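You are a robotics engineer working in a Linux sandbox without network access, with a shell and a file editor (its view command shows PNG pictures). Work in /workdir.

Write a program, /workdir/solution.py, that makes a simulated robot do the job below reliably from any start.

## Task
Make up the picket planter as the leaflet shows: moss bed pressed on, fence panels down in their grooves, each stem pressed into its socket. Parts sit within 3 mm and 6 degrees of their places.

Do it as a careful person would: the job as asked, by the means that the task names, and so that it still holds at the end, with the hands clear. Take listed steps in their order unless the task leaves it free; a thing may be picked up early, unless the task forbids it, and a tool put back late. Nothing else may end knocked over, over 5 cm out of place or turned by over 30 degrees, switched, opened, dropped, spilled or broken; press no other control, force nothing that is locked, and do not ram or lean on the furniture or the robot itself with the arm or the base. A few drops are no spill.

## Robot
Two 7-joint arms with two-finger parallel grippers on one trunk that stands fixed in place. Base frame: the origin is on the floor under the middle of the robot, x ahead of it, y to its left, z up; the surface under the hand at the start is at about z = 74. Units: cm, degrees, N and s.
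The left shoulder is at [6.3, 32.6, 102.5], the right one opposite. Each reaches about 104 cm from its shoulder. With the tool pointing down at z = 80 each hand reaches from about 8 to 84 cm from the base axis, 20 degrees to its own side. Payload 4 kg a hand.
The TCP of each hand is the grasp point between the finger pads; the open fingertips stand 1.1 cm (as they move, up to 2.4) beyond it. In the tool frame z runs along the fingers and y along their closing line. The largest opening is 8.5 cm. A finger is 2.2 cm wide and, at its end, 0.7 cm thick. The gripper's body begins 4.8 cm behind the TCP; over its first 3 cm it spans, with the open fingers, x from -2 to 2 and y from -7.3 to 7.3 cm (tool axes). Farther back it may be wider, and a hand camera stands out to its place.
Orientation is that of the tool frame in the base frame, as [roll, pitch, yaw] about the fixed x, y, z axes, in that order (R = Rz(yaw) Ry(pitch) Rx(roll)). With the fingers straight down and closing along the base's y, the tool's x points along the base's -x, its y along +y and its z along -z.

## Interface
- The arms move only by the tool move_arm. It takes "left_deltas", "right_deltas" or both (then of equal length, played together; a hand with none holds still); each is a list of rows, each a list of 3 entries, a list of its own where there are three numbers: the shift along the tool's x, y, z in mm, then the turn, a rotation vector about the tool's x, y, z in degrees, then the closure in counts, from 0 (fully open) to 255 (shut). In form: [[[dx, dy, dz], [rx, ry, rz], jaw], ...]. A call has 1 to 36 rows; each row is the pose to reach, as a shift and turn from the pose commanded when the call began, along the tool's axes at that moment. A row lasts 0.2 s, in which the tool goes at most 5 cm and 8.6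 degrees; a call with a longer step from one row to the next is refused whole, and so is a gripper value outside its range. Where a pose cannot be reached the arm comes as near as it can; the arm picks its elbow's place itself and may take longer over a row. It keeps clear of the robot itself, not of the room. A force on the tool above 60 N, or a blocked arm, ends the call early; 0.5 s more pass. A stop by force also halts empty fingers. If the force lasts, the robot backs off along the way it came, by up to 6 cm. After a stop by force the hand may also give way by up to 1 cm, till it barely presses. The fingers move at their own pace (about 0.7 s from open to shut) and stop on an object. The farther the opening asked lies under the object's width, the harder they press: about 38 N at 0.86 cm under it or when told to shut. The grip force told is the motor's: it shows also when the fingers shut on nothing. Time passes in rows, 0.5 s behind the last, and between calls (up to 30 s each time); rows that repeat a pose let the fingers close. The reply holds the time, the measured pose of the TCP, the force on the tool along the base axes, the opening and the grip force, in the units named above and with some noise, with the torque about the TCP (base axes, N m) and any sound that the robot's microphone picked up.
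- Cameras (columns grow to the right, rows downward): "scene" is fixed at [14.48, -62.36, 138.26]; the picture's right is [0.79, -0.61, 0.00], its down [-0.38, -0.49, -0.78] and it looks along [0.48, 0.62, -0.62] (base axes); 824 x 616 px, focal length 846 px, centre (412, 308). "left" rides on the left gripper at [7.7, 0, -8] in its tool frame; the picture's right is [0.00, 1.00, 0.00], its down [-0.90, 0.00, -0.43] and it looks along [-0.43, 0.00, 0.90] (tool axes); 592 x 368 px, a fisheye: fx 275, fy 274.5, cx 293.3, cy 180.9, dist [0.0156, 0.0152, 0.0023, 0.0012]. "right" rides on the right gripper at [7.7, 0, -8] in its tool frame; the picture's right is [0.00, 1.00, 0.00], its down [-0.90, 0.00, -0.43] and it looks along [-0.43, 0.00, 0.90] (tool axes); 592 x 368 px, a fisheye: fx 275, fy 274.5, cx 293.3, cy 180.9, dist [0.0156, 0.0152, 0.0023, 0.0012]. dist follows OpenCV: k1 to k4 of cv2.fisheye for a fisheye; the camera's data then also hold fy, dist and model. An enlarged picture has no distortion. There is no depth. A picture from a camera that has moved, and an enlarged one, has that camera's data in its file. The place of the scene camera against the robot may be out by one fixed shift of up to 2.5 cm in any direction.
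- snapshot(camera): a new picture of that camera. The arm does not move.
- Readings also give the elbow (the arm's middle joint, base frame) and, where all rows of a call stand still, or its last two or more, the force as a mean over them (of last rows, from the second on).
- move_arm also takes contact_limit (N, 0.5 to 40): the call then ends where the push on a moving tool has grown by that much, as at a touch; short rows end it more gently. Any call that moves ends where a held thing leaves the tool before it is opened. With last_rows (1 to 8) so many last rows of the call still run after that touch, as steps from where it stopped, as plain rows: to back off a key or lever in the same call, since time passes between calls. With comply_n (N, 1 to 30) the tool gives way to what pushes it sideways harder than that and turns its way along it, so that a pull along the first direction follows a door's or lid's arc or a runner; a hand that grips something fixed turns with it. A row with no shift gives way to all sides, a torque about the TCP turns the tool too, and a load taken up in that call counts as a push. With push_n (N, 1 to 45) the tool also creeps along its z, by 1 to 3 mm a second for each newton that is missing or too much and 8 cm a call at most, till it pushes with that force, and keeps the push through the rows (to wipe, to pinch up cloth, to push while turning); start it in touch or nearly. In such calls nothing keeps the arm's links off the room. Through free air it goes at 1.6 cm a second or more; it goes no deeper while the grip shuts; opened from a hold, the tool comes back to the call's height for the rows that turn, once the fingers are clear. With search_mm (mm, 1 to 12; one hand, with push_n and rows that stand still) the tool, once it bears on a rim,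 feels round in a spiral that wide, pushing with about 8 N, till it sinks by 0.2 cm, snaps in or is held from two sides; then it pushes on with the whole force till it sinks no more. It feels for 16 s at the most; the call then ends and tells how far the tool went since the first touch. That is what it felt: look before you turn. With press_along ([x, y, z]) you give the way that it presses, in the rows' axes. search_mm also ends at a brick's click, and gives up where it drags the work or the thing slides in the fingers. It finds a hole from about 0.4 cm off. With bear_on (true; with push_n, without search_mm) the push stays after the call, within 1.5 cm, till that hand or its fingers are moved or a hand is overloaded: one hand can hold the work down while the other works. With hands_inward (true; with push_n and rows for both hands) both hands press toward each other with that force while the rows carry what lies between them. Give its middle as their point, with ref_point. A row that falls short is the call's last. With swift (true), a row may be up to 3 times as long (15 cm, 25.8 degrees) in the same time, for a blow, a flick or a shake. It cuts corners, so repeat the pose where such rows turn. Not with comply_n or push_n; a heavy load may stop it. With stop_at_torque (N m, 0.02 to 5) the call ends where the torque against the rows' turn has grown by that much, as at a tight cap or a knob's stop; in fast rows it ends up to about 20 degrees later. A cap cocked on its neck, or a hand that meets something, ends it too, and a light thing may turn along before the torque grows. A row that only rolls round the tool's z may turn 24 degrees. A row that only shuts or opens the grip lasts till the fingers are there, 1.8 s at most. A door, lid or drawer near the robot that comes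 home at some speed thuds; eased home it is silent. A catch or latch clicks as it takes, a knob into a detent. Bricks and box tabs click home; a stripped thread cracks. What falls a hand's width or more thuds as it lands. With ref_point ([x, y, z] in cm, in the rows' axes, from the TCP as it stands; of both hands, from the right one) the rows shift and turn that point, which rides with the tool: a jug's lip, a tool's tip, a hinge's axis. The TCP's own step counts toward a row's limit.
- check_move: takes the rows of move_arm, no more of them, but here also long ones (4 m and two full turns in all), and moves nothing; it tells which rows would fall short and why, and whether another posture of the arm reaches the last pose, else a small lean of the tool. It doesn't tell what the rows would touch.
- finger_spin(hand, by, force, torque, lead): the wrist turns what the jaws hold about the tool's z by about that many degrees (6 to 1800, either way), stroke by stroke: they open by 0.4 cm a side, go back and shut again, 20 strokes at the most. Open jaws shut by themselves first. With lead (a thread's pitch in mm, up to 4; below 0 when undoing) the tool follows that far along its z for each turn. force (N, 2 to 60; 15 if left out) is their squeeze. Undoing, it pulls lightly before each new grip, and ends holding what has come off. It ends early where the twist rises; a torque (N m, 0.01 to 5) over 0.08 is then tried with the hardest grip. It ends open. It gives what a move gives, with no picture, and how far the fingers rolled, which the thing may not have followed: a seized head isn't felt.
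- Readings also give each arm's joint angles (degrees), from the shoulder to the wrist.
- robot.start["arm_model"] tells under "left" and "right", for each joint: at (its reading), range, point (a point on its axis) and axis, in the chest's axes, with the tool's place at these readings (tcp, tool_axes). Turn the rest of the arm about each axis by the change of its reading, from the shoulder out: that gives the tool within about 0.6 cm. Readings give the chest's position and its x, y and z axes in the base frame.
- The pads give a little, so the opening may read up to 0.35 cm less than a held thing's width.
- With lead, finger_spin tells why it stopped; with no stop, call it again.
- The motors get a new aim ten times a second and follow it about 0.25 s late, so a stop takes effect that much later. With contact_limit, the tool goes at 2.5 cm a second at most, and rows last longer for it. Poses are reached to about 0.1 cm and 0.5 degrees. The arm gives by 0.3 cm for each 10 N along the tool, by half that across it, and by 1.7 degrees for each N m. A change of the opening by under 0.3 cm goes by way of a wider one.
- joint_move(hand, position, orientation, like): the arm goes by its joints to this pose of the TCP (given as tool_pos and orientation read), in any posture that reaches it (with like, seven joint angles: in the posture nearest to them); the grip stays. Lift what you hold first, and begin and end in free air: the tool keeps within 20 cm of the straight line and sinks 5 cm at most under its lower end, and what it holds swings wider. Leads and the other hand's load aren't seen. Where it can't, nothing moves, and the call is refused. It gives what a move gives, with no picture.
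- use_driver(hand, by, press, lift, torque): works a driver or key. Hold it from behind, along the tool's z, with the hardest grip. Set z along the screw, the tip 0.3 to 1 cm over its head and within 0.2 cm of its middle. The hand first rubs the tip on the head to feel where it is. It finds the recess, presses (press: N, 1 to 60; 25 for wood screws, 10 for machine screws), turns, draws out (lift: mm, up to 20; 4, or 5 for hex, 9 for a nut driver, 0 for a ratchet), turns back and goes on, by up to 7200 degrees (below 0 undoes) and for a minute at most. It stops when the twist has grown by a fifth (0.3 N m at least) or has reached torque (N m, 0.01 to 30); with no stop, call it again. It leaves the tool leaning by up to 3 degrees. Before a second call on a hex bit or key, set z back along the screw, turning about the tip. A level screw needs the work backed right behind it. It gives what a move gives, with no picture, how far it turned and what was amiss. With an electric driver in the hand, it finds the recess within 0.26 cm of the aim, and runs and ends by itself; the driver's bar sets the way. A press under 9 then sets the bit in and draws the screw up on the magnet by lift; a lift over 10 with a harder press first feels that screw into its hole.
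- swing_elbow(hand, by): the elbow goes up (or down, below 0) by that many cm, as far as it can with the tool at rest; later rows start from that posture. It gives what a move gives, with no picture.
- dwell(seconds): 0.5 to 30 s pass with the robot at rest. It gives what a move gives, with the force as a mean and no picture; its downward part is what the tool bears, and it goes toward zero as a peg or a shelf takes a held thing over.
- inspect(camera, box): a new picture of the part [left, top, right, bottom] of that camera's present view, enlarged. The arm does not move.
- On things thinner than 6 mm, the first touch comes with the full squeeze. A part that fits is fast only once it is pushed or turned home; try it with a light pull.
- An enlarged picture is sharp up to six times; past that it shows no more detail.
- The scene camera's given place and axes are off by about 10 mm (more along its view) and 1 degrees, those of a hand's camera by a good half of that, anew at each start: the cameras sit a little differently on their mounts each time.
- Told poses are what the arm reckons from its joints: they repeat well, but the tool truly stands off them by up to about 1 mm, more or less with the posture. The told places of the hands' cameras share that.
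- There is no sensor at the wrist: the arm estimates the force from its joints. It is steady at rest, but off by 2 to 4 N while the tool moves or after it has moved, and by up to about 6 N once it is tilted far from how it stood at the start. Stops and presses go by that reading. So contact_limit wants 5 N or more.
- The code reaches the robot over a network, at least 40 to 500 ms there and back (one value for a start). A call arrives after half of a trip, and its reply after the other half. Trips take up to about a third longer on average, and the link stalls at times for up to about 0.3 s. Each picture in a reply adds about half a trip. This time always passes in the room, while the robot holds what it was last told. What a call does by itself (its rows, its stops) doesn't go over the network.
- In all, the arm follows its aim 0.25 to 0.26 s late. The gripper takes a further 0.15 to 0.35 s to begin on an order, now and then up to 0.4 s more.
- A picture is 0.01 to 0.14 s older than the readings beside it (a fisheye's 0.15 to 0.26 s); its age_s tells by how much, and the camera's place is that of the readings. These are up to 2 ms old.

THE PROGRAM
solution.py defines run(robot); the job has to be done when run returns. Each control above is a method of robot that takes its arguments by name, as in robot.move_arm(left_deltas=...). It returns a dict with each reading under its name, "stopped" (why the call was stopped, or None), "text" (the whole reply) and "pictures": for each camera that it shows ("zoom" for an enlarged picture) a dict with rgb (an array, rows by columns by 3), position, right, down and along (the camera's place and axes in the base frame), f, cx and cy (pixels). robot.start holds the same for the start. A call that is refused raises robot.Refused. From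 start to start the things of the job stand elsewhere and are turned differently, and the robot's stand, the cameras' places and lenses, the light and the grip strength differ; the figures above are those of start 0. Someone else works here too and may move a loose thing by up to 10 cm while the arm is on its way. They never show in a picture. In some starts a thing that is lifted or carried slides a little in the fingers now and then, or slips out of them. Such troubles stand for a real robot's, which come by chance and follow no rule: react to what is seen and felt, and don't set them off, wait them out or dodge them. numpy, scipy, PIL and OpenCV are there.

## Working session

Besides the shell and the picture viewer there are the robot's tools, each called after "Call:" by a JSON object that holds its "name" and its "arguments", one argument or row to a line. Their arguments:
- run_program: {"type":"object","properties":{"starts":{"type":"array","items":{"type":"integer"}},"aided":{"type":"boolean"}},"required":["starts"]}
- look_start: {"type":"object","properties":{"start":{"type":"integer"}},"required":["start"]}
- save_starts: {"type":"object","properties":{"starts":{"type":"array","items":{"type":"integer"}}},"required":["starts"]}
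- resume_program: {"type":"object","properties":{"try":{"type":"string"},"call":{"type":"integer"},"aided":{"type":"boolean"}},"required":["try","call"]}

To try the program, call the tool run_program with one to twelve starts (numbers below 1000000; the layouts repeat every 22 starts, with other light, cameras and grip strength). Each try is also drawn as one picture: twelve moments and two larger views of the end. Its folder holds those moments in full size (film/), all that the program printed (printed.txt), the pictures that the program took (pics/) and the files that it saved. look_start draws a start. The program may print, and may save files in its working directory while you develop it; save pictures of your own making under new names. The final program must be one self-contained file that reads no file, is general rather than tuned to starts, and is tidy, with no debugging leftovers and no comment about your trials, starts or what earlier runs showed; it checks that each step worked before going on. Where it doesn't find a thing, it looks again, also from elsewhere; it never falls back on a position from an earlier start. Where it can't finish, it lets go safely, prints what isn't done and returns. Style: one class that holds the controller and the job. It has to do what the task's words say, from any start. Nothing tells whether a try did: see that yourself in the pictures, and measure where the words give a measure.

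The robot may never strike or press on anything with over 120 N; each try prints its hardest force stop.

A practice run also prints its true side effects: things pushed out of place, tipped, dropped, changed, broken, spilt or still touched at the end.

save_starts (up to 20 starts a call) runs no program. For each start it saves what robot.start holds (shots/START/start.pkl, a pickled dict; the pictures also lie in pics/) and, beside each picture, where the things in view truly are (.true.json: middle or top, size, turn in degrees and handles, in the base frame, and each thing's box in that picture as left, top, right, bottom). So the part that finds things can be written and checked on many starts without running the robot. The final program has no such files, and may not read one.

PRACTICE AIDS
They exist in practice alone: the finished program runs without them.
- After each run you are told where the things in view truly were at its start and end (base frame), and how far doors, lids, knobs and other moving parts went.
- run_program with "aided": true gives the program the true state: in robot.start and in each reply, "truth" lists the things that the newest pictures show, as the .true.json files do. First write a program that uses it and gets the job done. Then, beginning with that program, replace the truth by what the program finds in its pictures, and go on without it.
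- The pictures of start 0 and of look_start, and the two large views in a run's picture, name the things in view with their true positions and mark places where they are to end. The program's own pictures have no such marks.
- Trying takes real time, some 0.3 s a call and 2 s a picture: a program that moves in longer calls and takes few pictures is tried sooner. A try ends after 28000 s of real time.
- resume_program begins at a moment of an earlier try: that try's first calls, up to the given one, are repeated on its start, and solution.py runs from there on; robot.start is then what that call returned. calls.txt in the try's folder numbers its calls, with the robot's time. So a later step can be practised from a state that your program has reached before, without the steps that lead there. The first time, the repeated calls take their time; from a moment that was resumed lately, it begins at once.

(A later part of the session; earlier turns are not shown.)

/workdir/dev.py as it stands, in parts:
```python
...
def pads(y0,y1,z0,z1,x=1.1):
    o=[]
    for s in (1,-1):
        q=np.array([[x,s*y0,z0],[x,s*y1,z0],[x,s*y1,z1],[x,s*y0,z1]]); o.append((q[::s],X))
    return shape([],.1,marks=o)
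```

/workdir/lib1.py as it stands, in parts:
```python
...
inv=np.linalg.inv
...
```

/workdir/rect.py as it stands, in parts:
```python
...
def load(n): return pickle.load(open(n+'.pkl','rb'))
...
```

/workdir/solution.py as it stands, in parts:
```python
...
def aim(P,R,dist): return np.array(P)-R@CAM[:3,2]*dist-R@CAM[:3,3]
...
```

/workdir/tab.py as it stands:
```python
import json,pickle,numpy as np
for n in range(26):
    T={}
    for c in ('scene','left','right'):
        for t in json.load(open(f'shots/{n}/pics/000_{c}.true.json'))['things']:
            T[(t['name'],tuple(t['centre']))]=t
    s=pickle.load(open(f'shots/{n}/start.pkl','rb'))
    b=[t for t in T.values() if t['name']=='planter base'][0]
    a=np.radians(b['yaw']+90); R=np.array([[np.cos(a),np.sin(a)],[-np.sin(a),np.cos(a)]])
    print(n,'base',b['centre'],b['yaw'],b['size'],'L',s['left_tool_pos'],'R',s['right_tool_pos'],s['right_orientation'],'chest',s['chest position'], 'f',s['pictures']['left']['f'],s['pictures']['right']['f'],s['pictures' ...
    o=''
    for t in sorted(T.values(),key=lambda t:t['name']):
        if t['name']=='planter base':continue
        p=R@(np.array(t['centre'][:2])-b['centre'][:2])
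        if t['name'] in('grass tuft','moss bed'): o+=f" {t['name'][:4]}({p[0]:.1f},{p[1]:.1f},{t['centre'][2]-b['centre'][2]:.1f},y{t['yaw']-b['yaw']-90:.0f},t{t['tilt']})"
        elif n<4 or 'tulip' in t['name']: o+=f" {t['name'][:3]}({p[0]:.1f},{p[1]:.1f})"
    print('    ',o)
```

View /workdir/v/a.png

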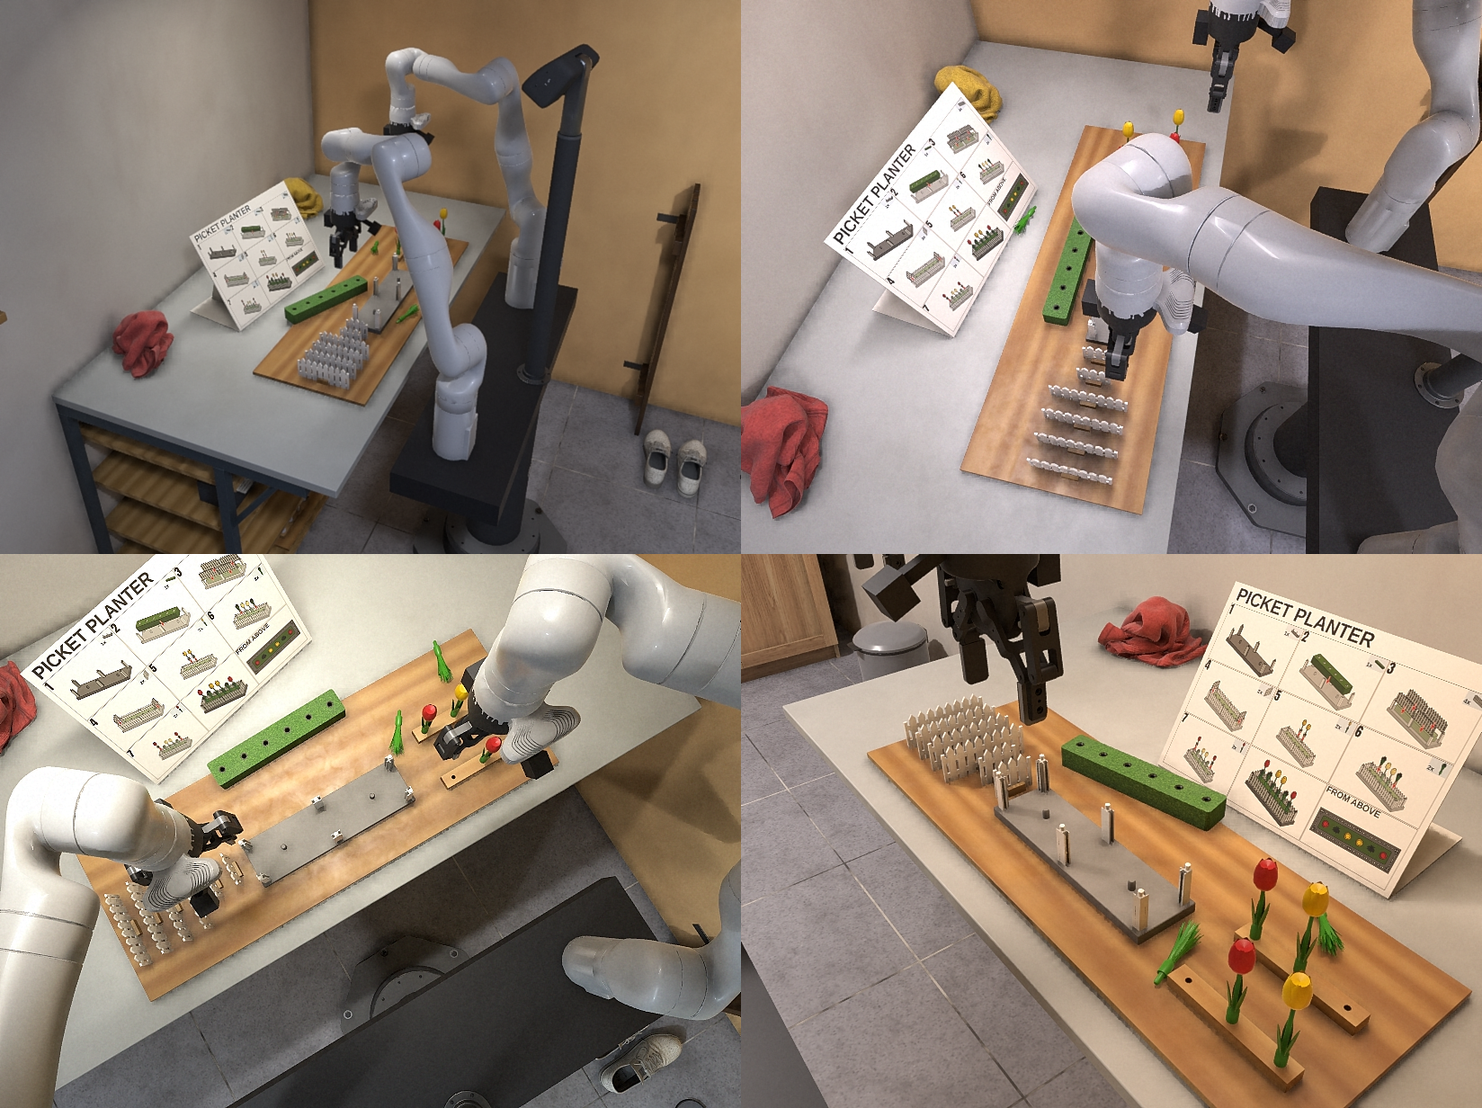

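```bash
cd /workdir; cp src/vis.py src/vis_old.py; cp src/parts.py src/parts_old.py
cat > src/head.py <<'E'
"""Make up the picket planter: moss bed, fence panels, tulips and grass tufts.

The hand cameras are calibrated on the planter base and find the parts. One hand sets each part while
the other watches, so the part is measured against the base before it goes in and after.
Units are cm and degrees; poses are 4 x 4 matrices.
"""
from itertools import product
from types import SimpleNamespace

import cv2
import numpy as np
from numpy.linalg import inv, norm
from scipy import ndimage
from scipy.spatial import ConvexHull
from scipy.spatial.transform import Rotation

E
cat > src/geo.py <<'E'
# ---------------------------------------------------------------- geometry

X, Y, Z = np.eye(3)


def unit(v):
    return v / (norm(v, axis=-1, keepdims=True) + 1e-12)


def turn_of(pose):
    """Rotation vector of a pose."""
    return Rotation.from_matrix(pose[..., :3, :3]).as_rotvec(degrees=True)


def frame(place=(0, 0, 0), axes=np.eye(3)):
    pose = np.eye(4)
    pose[:3, :3], pose[:3, 3] = axes, place
    return pose


def shift(x=0.0, y=0.0, z=0.0):
    return frame((x, y, z))


def turn(x=0.0, y=0.0, z=0.0):
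    return frame(axes=cv2.Rodrigues(np.radians([x, y, z], dtype=float))[0])


def nudge(six):
    return shift(*six[:3]) @ turn(*six[3:])


def towards(place, z, x):
    """Pose at a place with the given z axis and its x axis as near to x as can be."""
    z = unit(np.asarray(z, float))
    y = unit(np.cross(z, x))
    return frame(place, np.c_[np.cross(y, z), y, z])


def carry(pose, points):
    return np.asarray(points, float) @ pose[:3, :3].T + pose[:3, 3]


def apart(a, b):
    """Distance and angle between two poses."""
    return norm(a[:3, 3] - b[:3, 3]), norm(turn_of(inv(a) @ b))


def between(poses, step=4.0):
    """Poses along straight lines through the given ones, a row of move_arm apart, without the first."""
    path = []
    for a, b in zip(poses, poses[1:]):
        distance, angle = apart(a, b)
        count = int(max(distance / step, angle / 8)) + 1
        change = np.r_[(inv(a) @ b)[:3, 3], turn_of(inv(a) @ b)]
        path += [a @ nudge(change * k / count) for k in range(1, count + 1)]
    return np.array(path)


def block(x, y, z):
    """A cuboid given by its spans, as the matrix that maps the cube from -1 to 1 onto it."""
    spans = np.array([x, y, z], float)
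    return frame(spans.mean(1), np.diag(abs(spans[:, 1] - spans[:, 0]) / 2))


def about(half):
    return -half, half


def corners(blocks):
    cube = np.array(list(product((-1, 1), (-1, 1), (-1, 1), (1,))))
    return (cube @ np.swapaxes(blocks, -1, -2))[..., :3].reshape(-1, 3)


def gaps(moving, fixed, enough=6.0):
    """For each set of moving blocks, how far it is at least from all fixed blocks, up to enough."""
    def separation(axes, a, b):
        reach = abs(axes @ a[..., :3, :3]).sum(-1) + abs(axes @ b[..., :3, :3]).sum(-1)
        return (abs(axes @ (a - b)[..., :3, 3:])[..., 0] - reach).max(-1)

    def sides(blocks):
        return unit(np.swapaxes(blocks[..., :3, :3], -1, -2))

    result = np.full(len(moving), enough)
    which, i, k = np.nonzero(separation(sides(fixed), moving[:, :, None], fixed) < enough)
    a, b = moving[which, i], fixed[k]
    across = unit(np.cross(sides(a)[:, :, None], sides(b)[:, None])).reshape(-1, 9, 3)
    np.minimum.at(result, which, separation(np.concatenate([sides(a), sides(b), across], 1), a, b))
    return result


def screened(points, eye, blocks):
    """Which points have one of the blocks between them and the eye."""
    inverse = inv(blocks)[:, :3]
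    start = inverse[..., :3] @ (points + 0.25 * unit(eye - points)).T + inverse[..., 3:]
    rate = (inverse @ np.r_[eye, 1])[..., None] - start + 1e-9
    a, b = (-1 - start) / rate, (1 - start) / rate
    return (np.minimum(a, b).max(1).clip(0) < np.maximum(a, b).min(1).clip(None, 1)).any(0)


def ring(radius, z, centre=(0, 0), sides=20):
    a = np.arange(sides) * 2 * np.pi / sides
    return np.c_[centre[0] + radius * np.cos(a), centre[1] + radius * np.sin(a), np.full(sides, z)]


def lathe(profile, centre=(0, 0), sides=20):
    return np.vstack([ring(radius, z, centre, sides) for radius, z in profile])


def slab(half_x, half_y, height, radius, bevel):
    """Corner points of a cuboid with rounded upright edges."""
    profile = [(radius - bevel, 0), (radius, bevel), (radius, height - bevel), (radius - bevel, height)]
    return np.vstack([lathe(profile, centre, 12) for centre in product(about(half_x - radius), about(half_y - radius))])


def shape(solids, step, marks=()):
    """Edge samples of a body made of convex solids and of outlines drawn on its faces."""
    edges, planes = [], []
    for owner, points in enumerate(solids):
        hull = ConvexHull(points)
        normals = hull.equations[:, :3]
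        planes.append(np.unique(hull.equations.round(5), axis=0))
        for i, k in product(range(len(normals)), range(3)):
            j = hull.neighbors[i, k]
            if j > i and normals[i] @ normals[j] < 0.9999:
                edges.append((*points[np.delete(hull.simplices[i], k)], normals[i], normals[j], owner))
    for outline, normal in marks:
        for a, b in zip(outline, np.roll(outline, 1, axis=0)):
            out = normal + 0.01 * unit(np.cross(normal, b - a))
            edges.append((a, b, out, out, -1))
    rows = []
    for a, b, n1, n2, owner in edges:
        count = max(1, round(norm(b - a) / step))
        rows += [(a + (b - a) * (k + 0.5) / count, unit(b - a), n1, n2, owner) for k in range(count)]
    columns = zip(("points", "tangent", "n1", "n2", "owner"), map(np.array, zip(*rows)))
    return SimpleNamespace(**dict(columns), planes=planes)


def outline_seen(body, eye):
    """Numbers of the body's edge samples that show from the eye."""
    sight = unit(eye - body.points)
    a, b = (body.n1 * sight).sum(1), (body.n2 * sight).sum(1)
    pick = np.flatnonzero((a * b < 0) | ((body.owner < 0) & (a > 0.2)))
    for owner, faces in enumerate(body.planes):
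        depth = body.points[pick] @ faces[:, :3].T + faces[:, 3] - 0.02
        rate = (eye - body.points[pick]) @ faces[:, :3].T + 1e-9
        enter = np.where(rate < 0, -depth / rate, 0).max(1).clip(0)
        leave = np.where(rate > 0, -depth / rate, 1).min(1).clip(None, 1)
        pick = pick[(enter >= leave) | np.isin(body.owner[pick], (owner, -1))]
    return pick


E
cat > src/body.py <<'E'
# ---------------------------------------------------------------- the robot

SIDE = {"left": 1, "right": -1}
OTHER = {"left": "right", "right": "left"}
UPPER_ARM, FOREARM, WRIST = 42.08, 31.44, 30.95
JOINT_LIMITS = np.array([175, 126, 175, 145, 175, 117, 175])
DOWN = turn(x=180)
SHUT, WIDE = 0.0, 8.5
CAMERA = towards((7.7, 0, -8), (-0.4311, 0, 0.9023), Y)
HOUSING = [block(about(3.75), about(3.75), (-13, -8.5)), block(about(4.7), about(4.7), (-36, -13)),
           block((5.6, 9.8), about(1.6), (-12.5, -8.0)), block((-6, -3.5), about(2), (-11.7, -7.8)),
           block((0, 8.5), about(4.5), (-19, -13))]


def fingertip(opening):
    """How far the fingers end beyond the TCP."""
    return np.sqrt(5.7 ** 2 - (opening / 2 - 0.5) ** 2) - 3.25


def gripper(opening):
    """Blocks of the hand in the tool's frame: the six of the fingers first."""
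    tip, half = fingertip(opening), opening / 2
    spans = [(1.1, (half, half + 0.7), (tip - 3.75, tip)), (1.1, (half + 0.7, half + 1.35), (tip - 3.75, tip - 0.4)),
             (1.6, (half, half + 2.4), (tip - 6.3, tip - 3.75))]
    fingers = [block(about(x), side * np.array(y), z) for x, y, z in spans for side in (-1, 1)]
    return np.array(fingers + [block(about(2), about(6.2 + 0.13 * opening), (-10, tip - 6.3))] + HOUSING)


def pad_marks(y, z):
    """The light side faces of the finger pads."""
    face = np.array([(1.1, y[0], z[0]), (1.1, y[1], z[0]), (1.1, y[1], z[1]), (1.1, y[0], z[1])])
    return shape([], 0.1, [(face, X), ((face * [1, -1, 1])[::-1], X)])


PADS = {SHUT: pad_marks((0.095, 0.568), (-1.365, 2.053)), WIDE: pad_marks((4.441, 4.95), (-2.668, 0.759))}


def postures(hand, shoulder, poses):
    """For each tool pose: joint angles with the elbow up, their margin to the limits, and the elbow's place."""
    def bend(direction):
        about_z, about_y = np.arctan2(direction[..., 1], direction[..., 0]), np.arccos(direction[..., 2].clip(-1, 1))
        rotation = Rotation.from_euler("ZY", np.c_[about_z.ravel(), about_y.ravel()]).as_matrix()
        return about_z, about_y, np.swapaxes(rotation.reshape(*about_z.shape, 3, 3), -1, -2)

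    side, swivel = SIDE[hand], np.radians(np.arange(-15, 61, 15))[:, None]
    wrist = (poses[:, :3, 3] - WRIST * poses[:, :3, 2] - shoulder)[:, None]
    span, ahead = norm(wrist, axis=-1, keepdims=True), unit(wrist)
    up = unit(Z - ahead * ahead[..., 2:])
    along = (UPPER_ARM ** 2 - FOREARM ** 2 + span ** 2) / (2 * span)
    out = np.cos(swivel) * up + np.sin(swivel) * side * np.cross(up, ahead)
    elbow = along * ahead + np.sqrt((UPPER_ARM ** 2 - along ** 2).clip(0)) * out
    q1, q2, upper = bend(unit(elbow))
    q3, q4, lower = bend((upper @ unit(wrist - elbow)[..., None])[..., 0])
    tool = lower @ upper @ poses[:, None, :3, :3]
    q5, q6, _ = bend(tool[..., 2])
    q7 = np.arctan2(-tool[..., 2, 1], tool[..., 2, 0])
    angles = np.degrees(np.stack([-side * q1, q2, side * q3, q4, side * q5, q6, side * q7], -1))
    margin = np.minimum(JOINT_LIMITS - abs(angles), 40).min(-1)
    margin = np.min([margin, angles[..., 3] - 12, 2 * angles[..., 5], 2 * angles[..., 1]], 0)
    margin = np.where(span[..., 0] < UPPER_ARM + FOREARM, margin, -20)
    best = np.arange(len(poses)), (margin - 9 * abs(swivel[:, 0] - 0.25)).argmax(1)
    return angles[best], margin[best], shoulder + elbow[best]


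def limb(a, b):
    return towards(a, b - a, (1, 0.01, 0)) @ block(about(5), about(5), (-3, norm(b - a) + 3))


E
cat > src/pic.py <<'E'
# ---------------------------------------------------------------- pictures

def pixels(view, points):
    """Pixel places of points given in the camera's frame."""
    x, y, z = np.moveaxis(points, -1, 0)
    if view.dist is None:
        scale = 1 / np.maximum(z, 1e-3)
    else:
        radius = np.hypot(x, y) + 1e-9
        angle = np.arctan2(radius, z).clip(0, 1.6)
        scale = angle * np.polyval(np.r_[view.dist[::-1], 1], angle ** 2) / radius
    return np.stack([view.f * x * scale + view.cx, view.fy * y * scale + view.cy], -1)


def sample(image, uv, border=cv2.BORDER_REPLICATE):
    uv = uv.astype(np.float32)
    return cv2.remap(image, uv[..., 0], uv[..., 1], cv2.INTER_LINEAR, borderMode=border)


def as_view(picture, **more):
    return SimpleNamespace(rgb=picture["rgb"].astype(np.float32), f=picture["f"], fy=picture.get("fy", picture["f"]),
                           cx=picture["cx"], cy=picture["cy"], dist=picture.get("dist"), **more)


def match_edges(view, body, pose, reach, cue, covers):
    """Pair a body's visible edges with edges in the picture, up to reach (cm) away.

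    pose is the body's in the camera's frame, and so are the blocks that may cover it. cue turns colours
    into a value that is high on the body; without it any change of colour counts.
    """
    pick = outline_seen(body, inv(pose)[:3, 3])
    pick = pick[~screened(carry(pose, body.points[pick]), np.zeros(3), covers)]
    points = body.points[pick]
    uv = pixels(view, carry(pose, points))
    along = pixels(view, carry(pose, points + 0.01 * body.tangent[pick])) - uv
    outward = pixels(view, carry(pose, points + 0.01 * (body.n1 + body.n2)[pick])) - uv
    per_cm = view.f / norm(carry(pose, points), axis=1)
    keep = ((uv > 4) & (uv < np.array(view.rgb.shape[1::-1]) - 5)).all(1) & (norm(along, axis=1) > 0.003 * per_cm)
    if keep.sum() < 6:
        return None
    along = unit(along[keep])
    normal = along[:, ::-1] * [1, -1]
    normal *= np.where((normal * outward[keep]).sum(1) < 0, -1, 1)[:, None]
    uv, span = uv[keep], max(3.0, reach * np.median(per_cm[keep]))
    offsets = np.arange(-int(2 * span) - 4, int(2 * span) + 5) / 2
    grid = uv[:, None] + offsets[:, None] * normal[:, None]
    profile = np.mean([sample(view.rgb, grid + k * along[:, None]) for k in (-1.5, -0.5, 0.5, 1.5)], 0)
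    if cue:
        slope = -ndimage.gaussian_filter1d(cue(profile), 2, axis=1, order=1)
    else:
        slope = norm(ndimage.gaussian_filter1d(profile, 2, axis=1, order=1), axis=2)
    peaks = (slope[:, 1:-1] >= slope[:, :-2]) & (slope[:, 1:-1] > slope[:, 2:]) & (abs(offsets[1:-1]) <= span)
    score = np.where(peaks, slope[:, 1:-1] * np.exp(-(offsets[1:-1] / span) ** 2), 0)
    best, rows = score.argmax(1) + 1, np.arange(len(uv))
    low, top, high = (slope[rows, best + k] for k in (-1, 0, 1))
    found = offsets[best] + 0.25 * (low - high) / np.minimum(low - 2 * top + high, -1e-6)
    weight = np.where(score.max(1) > 0, np.clip(top / 3 - 0.25, 0, 1), 0)
    return SimpleNamespace(points=points[keep], normal=normal, weight=weight, span=span, per_cm=np.median(per_cm[keep]),
                           target=(normal * uv).sum(1) + np.where(weight > 0, found, 0))


def misfit(view, pairs, pose):
    return (pixels(view, carry(pose, pairs.points)) * pairs.normal).sum(1) - pairs.target


def fit(sights, start, spread, reaches):
    """Adjust parameters till the bodies' edges lie on those in the pictures.

    A sight is (view, body, place, cue, covers); place(parameters) is the body's pose in the camera's
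    frame. spread is how far each parameter may be from start. Gives the parameters and, for each
    sight, the share of its edges that agree (nan where none can be seen).
    """
    start, spread = np.asarray(start, float), np.asarray(spread, float)
    now, shares = start.copy(), np.full(len(sights), np.nan)
    for reach in reaches:
        used = [(k, view, place, match_edges(view, body, place(now), reach, cue, covers))
                for k, (view, body, place, cue, covers) in enumerate(sights)]
        used = [entry for entry in used if entry[3]]
        if not used:
            break

        def errors(values):
            return np.concatenate([misfit(view, pairs, place(values)) for _, view, place, pairs in used])

        error = errors(now)
        slopes = np.array([(errors(now + 1e-3 * row) - error) / 1e-3 for row in np.diag(spread)]).T
        trust = np.concatenate([pairs.weight for *_, pairs in used])
        width = np.concatenate([np.full(len(pairs.weight), pairs.span) for *_, pairs in used])
        step = np.zeros(len(now))
        for narrow in (1, 0.5, 0.5, 0.25, 0.25, 0.15, 0.15, 0.15):
            weight = trust / (1 + ((error + slopes @ step) / np.maximum(narrow * width, 0.7)) ** 2) ** 2
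            normal = slopes.T @ (weight[:, None] * slopes) + 4 * np.eye(len(now))
            step = np.linalg.solve(normal, -slopes.T @ (weight * error) - 4 * (now - start) / spread)
        now = now + step * spread
        shares[:] = np.nan
        for k, view, place, pairs in used:
            near = abs(misfit(view, pairs, place(now))) < max(1.2, 0.05 * pairs.per_cm)
            shares[k] = np.mean(near & (pairs.weight > 0.3))
    return now, shares


E
cat > t.py <<'E'
exec(open('src/head.py').read());exec(open('src/geo.py').read());exec(open('src/body.py').read())
np.set_printoptions(precision=2,suppress=True)
import time
S=np.array([6,-33,102.48])
W=frame([42,-18.76,82.83],np.array([[0,-1,0],[-.7071,0,.7071],[-.7071,0,-.7071]]))
print(postures('right',S,np.array([W,shift(50,-15,88)@DOWN,shift(22,-58,110)@DOWN])))
print(postures('left',S*[1,-1,1],np.array([shift(42.97,16.37,110.4)@turn(y=180),shift(22,58,110)@DOWN])))
P=np.array([W]*2000);t=time.time();postures('right',S,P);print(time.time()-t)
F=np.array([shift(*np.random.rand(3)*[40,80,5]+[30,-40,75])@block(about(1),about(2),about(3)) for _ in range(60)])
t=time.time();print(gaps(P[:100,None]@gripper(2),F)[:2]);print(time.time()-t)
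print(CAMERA, fingertip(8.5),fingertip(0))
E
python3 t.py
```

```text
(array([[ -28.14,   42.31,  -22.57,  121.94,  -50.95,   38.91,  -33.94],
       [   5.71,   34.47,  -25.6 ,   94.94,   17.46,   54.58,  -37.59],
       [-141.86,   18.74, -108.1 ,   98.66,   17.8 ,   87.49,   32.01]]), array([23.06, 40.  , 29.51]), array([[ 30.98, -46.36, 133.6 ],
       [ 29.7 , -30.63, 137.17],
       [ -4.63, -41.35, 142.33]]))
(array([[  -7.58,   15.78,  -43.4 ,   81.41,   10.78,   87.04,  144.71],
       [-141.86,   18.74, -108.1 ,   98.66,   17.8 ,   87.49,   32.01]]), array([29.96, 29.51]), array([[ 17.34,  34.51, 142.97],
       [ -4.63,  41.35, 142.33]]))
0.026536226272583008
[0. 0.]
0.02956676483154297
[[ 0.   -0.9  -0.43  7.7 ]
 [ 1.    0.    0.    0.  ]
 [ 0.   -0.43  0.9  -8.  ]
 [ 0.    0.    0.    1.  ]] 1.0427264063762554 2.4280278266313564
```

```bash
cd /workdir; cat > t.py <<'E'
import pickle,json,numpy as np
for n,pts in ((3,[(262,44),(547,89)]),(7,[(348,194),(559,230),(372,550),(61,442),(434,524),(590,300),(640,322)]),(4,[(778,150),(700,40)])):
    s=pickle.load(open(f'shots/{n}/start.pkl','rb'));p=s['pictures']['scene']
    b=[t for c in ('scene','left','right') for t in json.load(open(f'shots/{n}/pics/000_{c}.true.json'))['things'] if t['name']=='planter base'][0]['centre']
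    o=[]
    for u,v in pts:
        d=p['along']+p['right']*(u-p['cx'])/p['f']+p['down']*(v-p['cy'])/p['f']; P=p['position']+d*(74-p['position'][2])/d[2]; o.append((P[:2].round().tolist(),(P[:2]-b[:2]).round().tolist()))
    print(n,b,o)
E
python3 t.py; python3 tab.py | grep base | cut -c1-120
```

```text
3 [57.0, -10.0, 79.0] [([124.0, -92.0], [67.0, -82.0]), ([41.0, -90.0], [-16.0, -80.0])]
7 [42.0, -15.0, 79.0] [([103.0, -83.0], [61.0, -68.0]), ([27.0, -87.0], [-15.0, -72.0]), ([25.0, 58.0], [-17.0, 73.0]), ([103.0, 59.0], [61.0, 74.0]), ([17.0, 47.0], [-25.0, 62.0]), ([8.0, -49.0], [-34.0, -34.0]), ([-7.0, -43.0], [-49.0, -28.0])]
4 [52.0, -5.0, 79.0] [([39.0, -83.0], [-13.0, -78.0]), ([64.0, -83.0], [12.0, -78.0])]
0 base [52.0, 0.0, 79.0] -90.0 [32.4, 9.2, 7.6] L [48.2, 25.21, 102.9] R [41.0, -20.95, 111.18] [179.9, 0.1, -179.9] che
1 base [52.0, -5.0, 79.0] -90.0 [32.4, 9.2, 7.6] L [41.92, 18.89, 107.59] R [50.62, -19.77, 100.56] [180.0, 0.0, -180.0]
2 base [57.0, 0.0, 79.0] -90.0 [32.4, 9.2, 7.6] L [42.01, 18.7, 110.3] R [43.52, -14.86, 110.54] [-180.0, 0.0, -179.9] c
3 base [57.0, -10.0, 79.0] -90.0 [32.4, 9.2, 7.6] L [52.17, 15.26, 101.12] R [45.77, -29.38, 109.91] [180.0, 0.1, 179.9]
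4 base [52.0, -5.0, 79.0] -90.0 [32.4, 9.2, 7.6] L [52.71, 13.19, 100.77] R [46.42, -28.27, 106.04] [180.0, 0.0, -180.0]
5 base [52.0, -10.0, 79.0] -90.0 [32.4, 9.2, 7.6] L [53.48, 9.72, 100.5] R [41.01, -20.83, 109.43] [179.9, 0.1, -180.0] 
6 base [42.0, -10.0, 79.0] -90.0 [32.4, 9.2, 7.6] L [52.05, 15.82, 103.06] R [47.22, -26.93, 102.56] [180.0, 0.1, -179.9
7 base [42.0, -15.0, 79.0] -90.0 [32.4, 9.2, 7.6] L [45.7, 4.92, 100.88] R [46.7, -36.87, 108.93] [-180.0, 0.0, 180.0] c
8 base [42.0, -10.0, 79.0] -90.0 [32.4, 9.2, 7.6] L [44.85, 10.11, 104.43] R [44.4, -31.37, 111.11] [180.0, 0.0, -180.0]
9 base [57.0, -10.0, 79.0] -90.0 [32.4, 9.2, 7.6] L [44.56, 11.19, 110.78] R [41.06, -20.81, 109.76] [-180.0, 0.1, 180.0
10 base [47.0, 5.0, 79.0] -90.0 [32.4, 9.2, 7.6] L [45.05, 30.43, 105.06] R [53.8, -7.56, 100.45] [-180.0, 0.0, 180.0] c
11 base [47.0, 5.0, 79.0] -90.0 [32.4, 9.2, 7.6] L [46.24, 28.62, 109.81] R [43.58, -14.66, 105.2] [-180.0, 0.0, 180.0] 
12 base [57.0, -10.0, 79.0] -90.0 [32.4, 9.2, 7.6] L [44.75, 10.57, 107.14] R [40.95, -20.83, 108.46] [179.9, 0.1, -179.
13 base [42.0, -10.0, 79.0] -90.0 [32.4, 9.2, 7.6] L [45.23, 8.32, 107.79] R [41.76, -34.86, 110.68] [180.0, 0.1, 180.0]
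14 base [62.0, -5.0, 79.0] -90.0 [32.4, 9.2, 7.6] L [43.03, 16.24, 106.12] R [49.09, -23.4, 105.14] [180.0, 0.1, -180.0]
15 base [47.0, -10.0, 79.0] -90.0 [32.4, 9.2, 7.6] L [43.6, 14.65, 106.28] R [41.08, -20.67, 107.84] [-180.0, 0.1, 180.0
16 base [42.0, -15.0, 79.0] -90.0 [32.4, 9.2, 7.6] L [37.61, 0.89, 109.57] R [51.78, -35.36, 100.98] [-180.0, 0.1, -180.
17 base [62.0, 0.0, 79.0] -90.0 [32.4, 9.2, 7.6] L [48.68, 24.1, 106.03] R [44.33, -12.34, 107.17] [180.0, 0.0, -179.9] 
18 base [57.0, -10.0, 79.0] -90.0 [32.4, 9.2, 7.6] L [43.8, 14.01, 107.1] R [48.42, -24.7, 104.0] [179.9, 0.0, -180.0] c
19 base [52.0, 0.0, 79.0] -90.0 [32.4, 9.2, 7.6] L [43.24, 15.63, 107.4] R [44.02, -13.48, 106.65] [180.0, 0.0, 180.0] c
20 base [47.0, -10.0, 79.0] -90.0 [32.4, 9.2, 7.6] L [53.74, 7.95, 100.86] R [49.23, -39.39, 101.04] [180.0, 0.0, -179.9
21 base [52.0, 0.0, 79.0] -90.0 [32.4, 9.2, 7.6] L [50.53, 19.94, 105.39] R [51.06, -18.56, 102.14] [-180.0, 0.0, 180.0]
22 base [52.0, 0.0, 79.0] -90.0 [32.4, 9.2, 7.6] L [40.97, 20.84, 111.05] R [43.03, -16.23, 106.58] [-180.0, 0.0, -180.0
23 base [52.0, -5.0, 79.0] -90.0 [32.4, 9.2, 7.6] L [52.15, 15.22, 103.04] R [39.25, -24.06, 110.81] [179.9, 0.2, -180.0
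24 base [57.0, 0.0, 79.0] -90.0 [32.4, 9.2, 7.6] L [42.96, 16.38, 110.36] R [43.26, -15.57, 107.88] [180.0, 0.0, -179.9]
25 base [57.0, -10.0, 79.0] -90.0 [32.4, 9.2, 7.6] L [45.13, 8.81, 103.78] R [53.3, -33.14, 101.14] [-180.0, 0.1, 180.0]
```

```bash
cd /workdir; cat > src/parts.py <<'E'
# ---------------------------------------------------------------- the kit

TABLE, BOARD = 74.0, 1.2
PLATE, POST_X, POST_Y, POST_TOP = 1.6, 3.6, 15.2, 6.6
BED_HEIGHT, PANEL_HEIGHT, PIN = 3.4, 5.8, 1.4
SOCKETS = 4.7 * (np.arange(6) - 2.5)


def greyness(rgb):
    return 300 * rgb[..., 2] / (rgb[..., 0] + rgb[..., 2] + 10)


def greenness(rgb):
    return 150 * (rgb[..., 1] - np.maximum(rgb[..., 0], rgb[..., 2])) / (rgb.mean(-1) + 20)


def base_model():
    blocks, solids = [block(about(4.6), about(16.2), (0, PLATE))], [slab(4.6, 16.2, PLATE, 0.2, 0.1)]
    for x, y in product(about(POST_X), (-POST_Y, 0, POST_Y)):
        span = (y - (0.85 if y >= 0 else 0.42), y + (0.85 if y <= 0 else 0.42))
        blocks.append(block((x - 0.42, x + 0.42), (y - 0.42, y + 0.42), (PLATE, 7.55)))
        solids.append(corners(block((x - 0.42, x + 0.42), span, (PLATE, POST_TOP))))
        solids.append(lathe([(0.26, 6.9), (0.36, 7.25), (0.32, 7.55)], (x, y), 10))
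        if y:
            solids.append(corners(block((x - np.sign(x) * 0.85, x), (y - 0.42, y + 0.42), (PLATE, POST_TOP))))
    solids += [lathe([(0.5, PLATE), (0.5, 2.6), (0.3, 3.0)], (0, y), 12) for y in about(9.4)]
    return SimpleNamespace(body=shape(solids, 0.4), rough=shape(solids[:1], 0.4), cue=greyness, blocks=np.array(blocks))


E
cat > src/job0.py <<'E'
class PlanterJob:
    def __init__(self, robot):
        self.robot, self.readings = robot, robot.start
        chest = frame(robot.start["chest position"], np.array(robot.start["chest axes"]).T)
        self.shoulder = {hand: carry(chest, (6, 33 * side, 0)) for hand, side in SIDE.items()}
        self.aim = {hand: self.tool(hand) for hand in SIDE}
        self.opening = {hand: self.width(hand) for hand in SIDE}
        self.mount = dict.fromkeys(SIDE, CAMERA)
        self.lens = {hand: as_view(robot.start["pictures"][hand]) for hand in SIDE}
        self.middle = 0.0

    def tool(self, hand):
        axes = Rotation.from_euler("xyz", self.readings[hand + "_orientation"], degrees=True).as_matrix()
        return frame(self.readings[hand + "_tool_pos"], axes)

    def width(self, hand):
        return self.readings[hand + "_gripper_width"]

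    def follow(self, hand, path, **options):
        jaw = 255 if self.opening[hand] == SHUT else int(np.clip((8.55 - self.opening[hand]) / 0.0335, 0, 255))
        for first in range(0, len(path), 20):
            steps = inv(self.aim[hand]) @ np.array(path[first:first + 20])
            rows = [[(10 * step[:3, 3]).tolist(), turn_of(step).tolist(), jaw] for step in steps]
            self.readings = self.robot.move_arm(**{hand + "_deltas": rows}, **options)
            self.aim[hand] = self.aim[hand] @ steps[-1]
            distance, angle = apart(self.aim[hand], self.tool(hand))
            if self.readings["stopped"] or distance > 1 or angle > 4:
                self.aim[hand] = self.tool(hand)
                return False
        return True

    def move(self, hand, goal, step=4.0, **options):
        return self.follow(hand, [*between([self.aim[hand], goal], step), goal], **options)

    def set_fingers(self, hand, opening):
        self.opening[hand] = opening
        self.follow(hand, [self.aim[hand]] * 3)

    def swing(self, hand, goal):
        angles = postures(hand, self.shoulder[hand], goal[None])[0][0]
        orientation = Rotation.from_matrix(goal[:3, :3]).as_euler("xyz", degrees=True)
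        self.readings = self.robot.joint_move(hand=hand, position=goal[:3, 3].tolist(), orientation=orientation.tolist(), like=angles.tolist())
        self.aim[hand] = self.tool(hand)

    def look(self, hand, points=None):
        if points is None:
            picture = self.robot.snapshot(camera=hand)["pictures"][hand]
        else:
            uv = pixels(self.lens[hand], carry(inv(self.tool(hand) @ self.mount[hand]), points))
            size = np.array(self.lens[hand].rgb.shape[1::-1])
            middle, half = (uv.min(0) + uv.max(0)) / 2, np.maximum(np.ptp(uv, axis=0) / 2 + 12, 45)
            window = np.r_[(middle - half).clip(0, size - 40), (middle + half).clip(40, size)]
            picture = self.robot.inspect(camera=hand, box=[int(v) for v in window])["pictures"]["zoom"]
        told = self.tool(hand) @ CAMERA
        lens = frame(axes=towards(picture["position"], picture["along"], picture["right"])[:3, :3])
        lens = frame(axes=told[:3, :3].T) @ lens if points is not None else np.eye(4)
        return as_view(picture, hand=hand, tool=self.tool(hand), lens=lens, opening=self.width(hand))
E
cat > ex8.py <<'E'
import pickle
from PIL import Image
def run(robot):
    j=PlanterJob(robot); V={}
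    def keep(n,v):
        v.rgb=v.rgb.astype(np.uint8); V[n]=vars(v)
    tr=lambda r:(r['truth']['things'] if isinstance(r['truth'],dict) else r['truth'])
    bx,by,_=[t for t in tr(robot.start) if t['name']=='planter base'][0]['centre']
    def show(h,tag):
        q=postures(h,j.shoulder[h],j.aim[h][None])[0][0]; print(h[0],tag,np.round(j.readings[h+'_joint angles']-q).astype(int).tolist(),np.round(apart(j.aim[h],j.tool(h)),2),file=log)
    log=open('log.txt','w')
    for h,s in SIDE.items(): j.swing(h,shift(40,42*s,108)@DOWN); j.set_fingers(h,SHUT)
    base=shift(bx,by,75.2); model=base_model()
    for h,s in SIDE.items():
        j.move(h,shift(40,6*s,116)@turn(y=-15)@DOWN); keep(h+'_find',j.look(h)); show(h,'find')
        for k,(p,R) in enumerate([((-2,4*s,22),turn(z=-80)),((-2,4*s,22),turn()),((-2,4*s,22),turn(z=80)),((-7,4*s,22),turn(y=-25)),((-2,15*s,20),turn(x=-25*s))]):
            ok=j.move(h,base@shift(*p)@R@DOWN); show(h,f'cal{k} {ok}'); keep(f'{h}_cal{k}',j.look(h,carry(base,corners(model.blocks))))
            if k==1:
                for w in (WIDE,SHUT):
                    j.set_fingers(h,w); j.set_fingers(h,w); keep(f'{h}_pads{int(w)}',j.look(h,carry(j.tool(h),PADS[w].points)))
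        for k,(y,t) in enumerate([(12,0),(12,36),(35,36),(35,0)]):
            ok=j.move(h,base@shift(-2-t/18,y*s,33)@turn(y=-t)@DOWN); show(h,f'sv{k} {ok}'); keep(f'{h}_sv{k}',j.look(h))
        j.move(h,shift(40,by+46*s,106)@DOWN); show(h,'park')
    pickle.dump(V,open('views.pkl','wb'))
E
cat src/head.py src/geo.py src/body.py src/pic.py src/parts.py src/job0.py ex8.py > solution.py; python3 -c "import solution"
```

```text
(no output)
```

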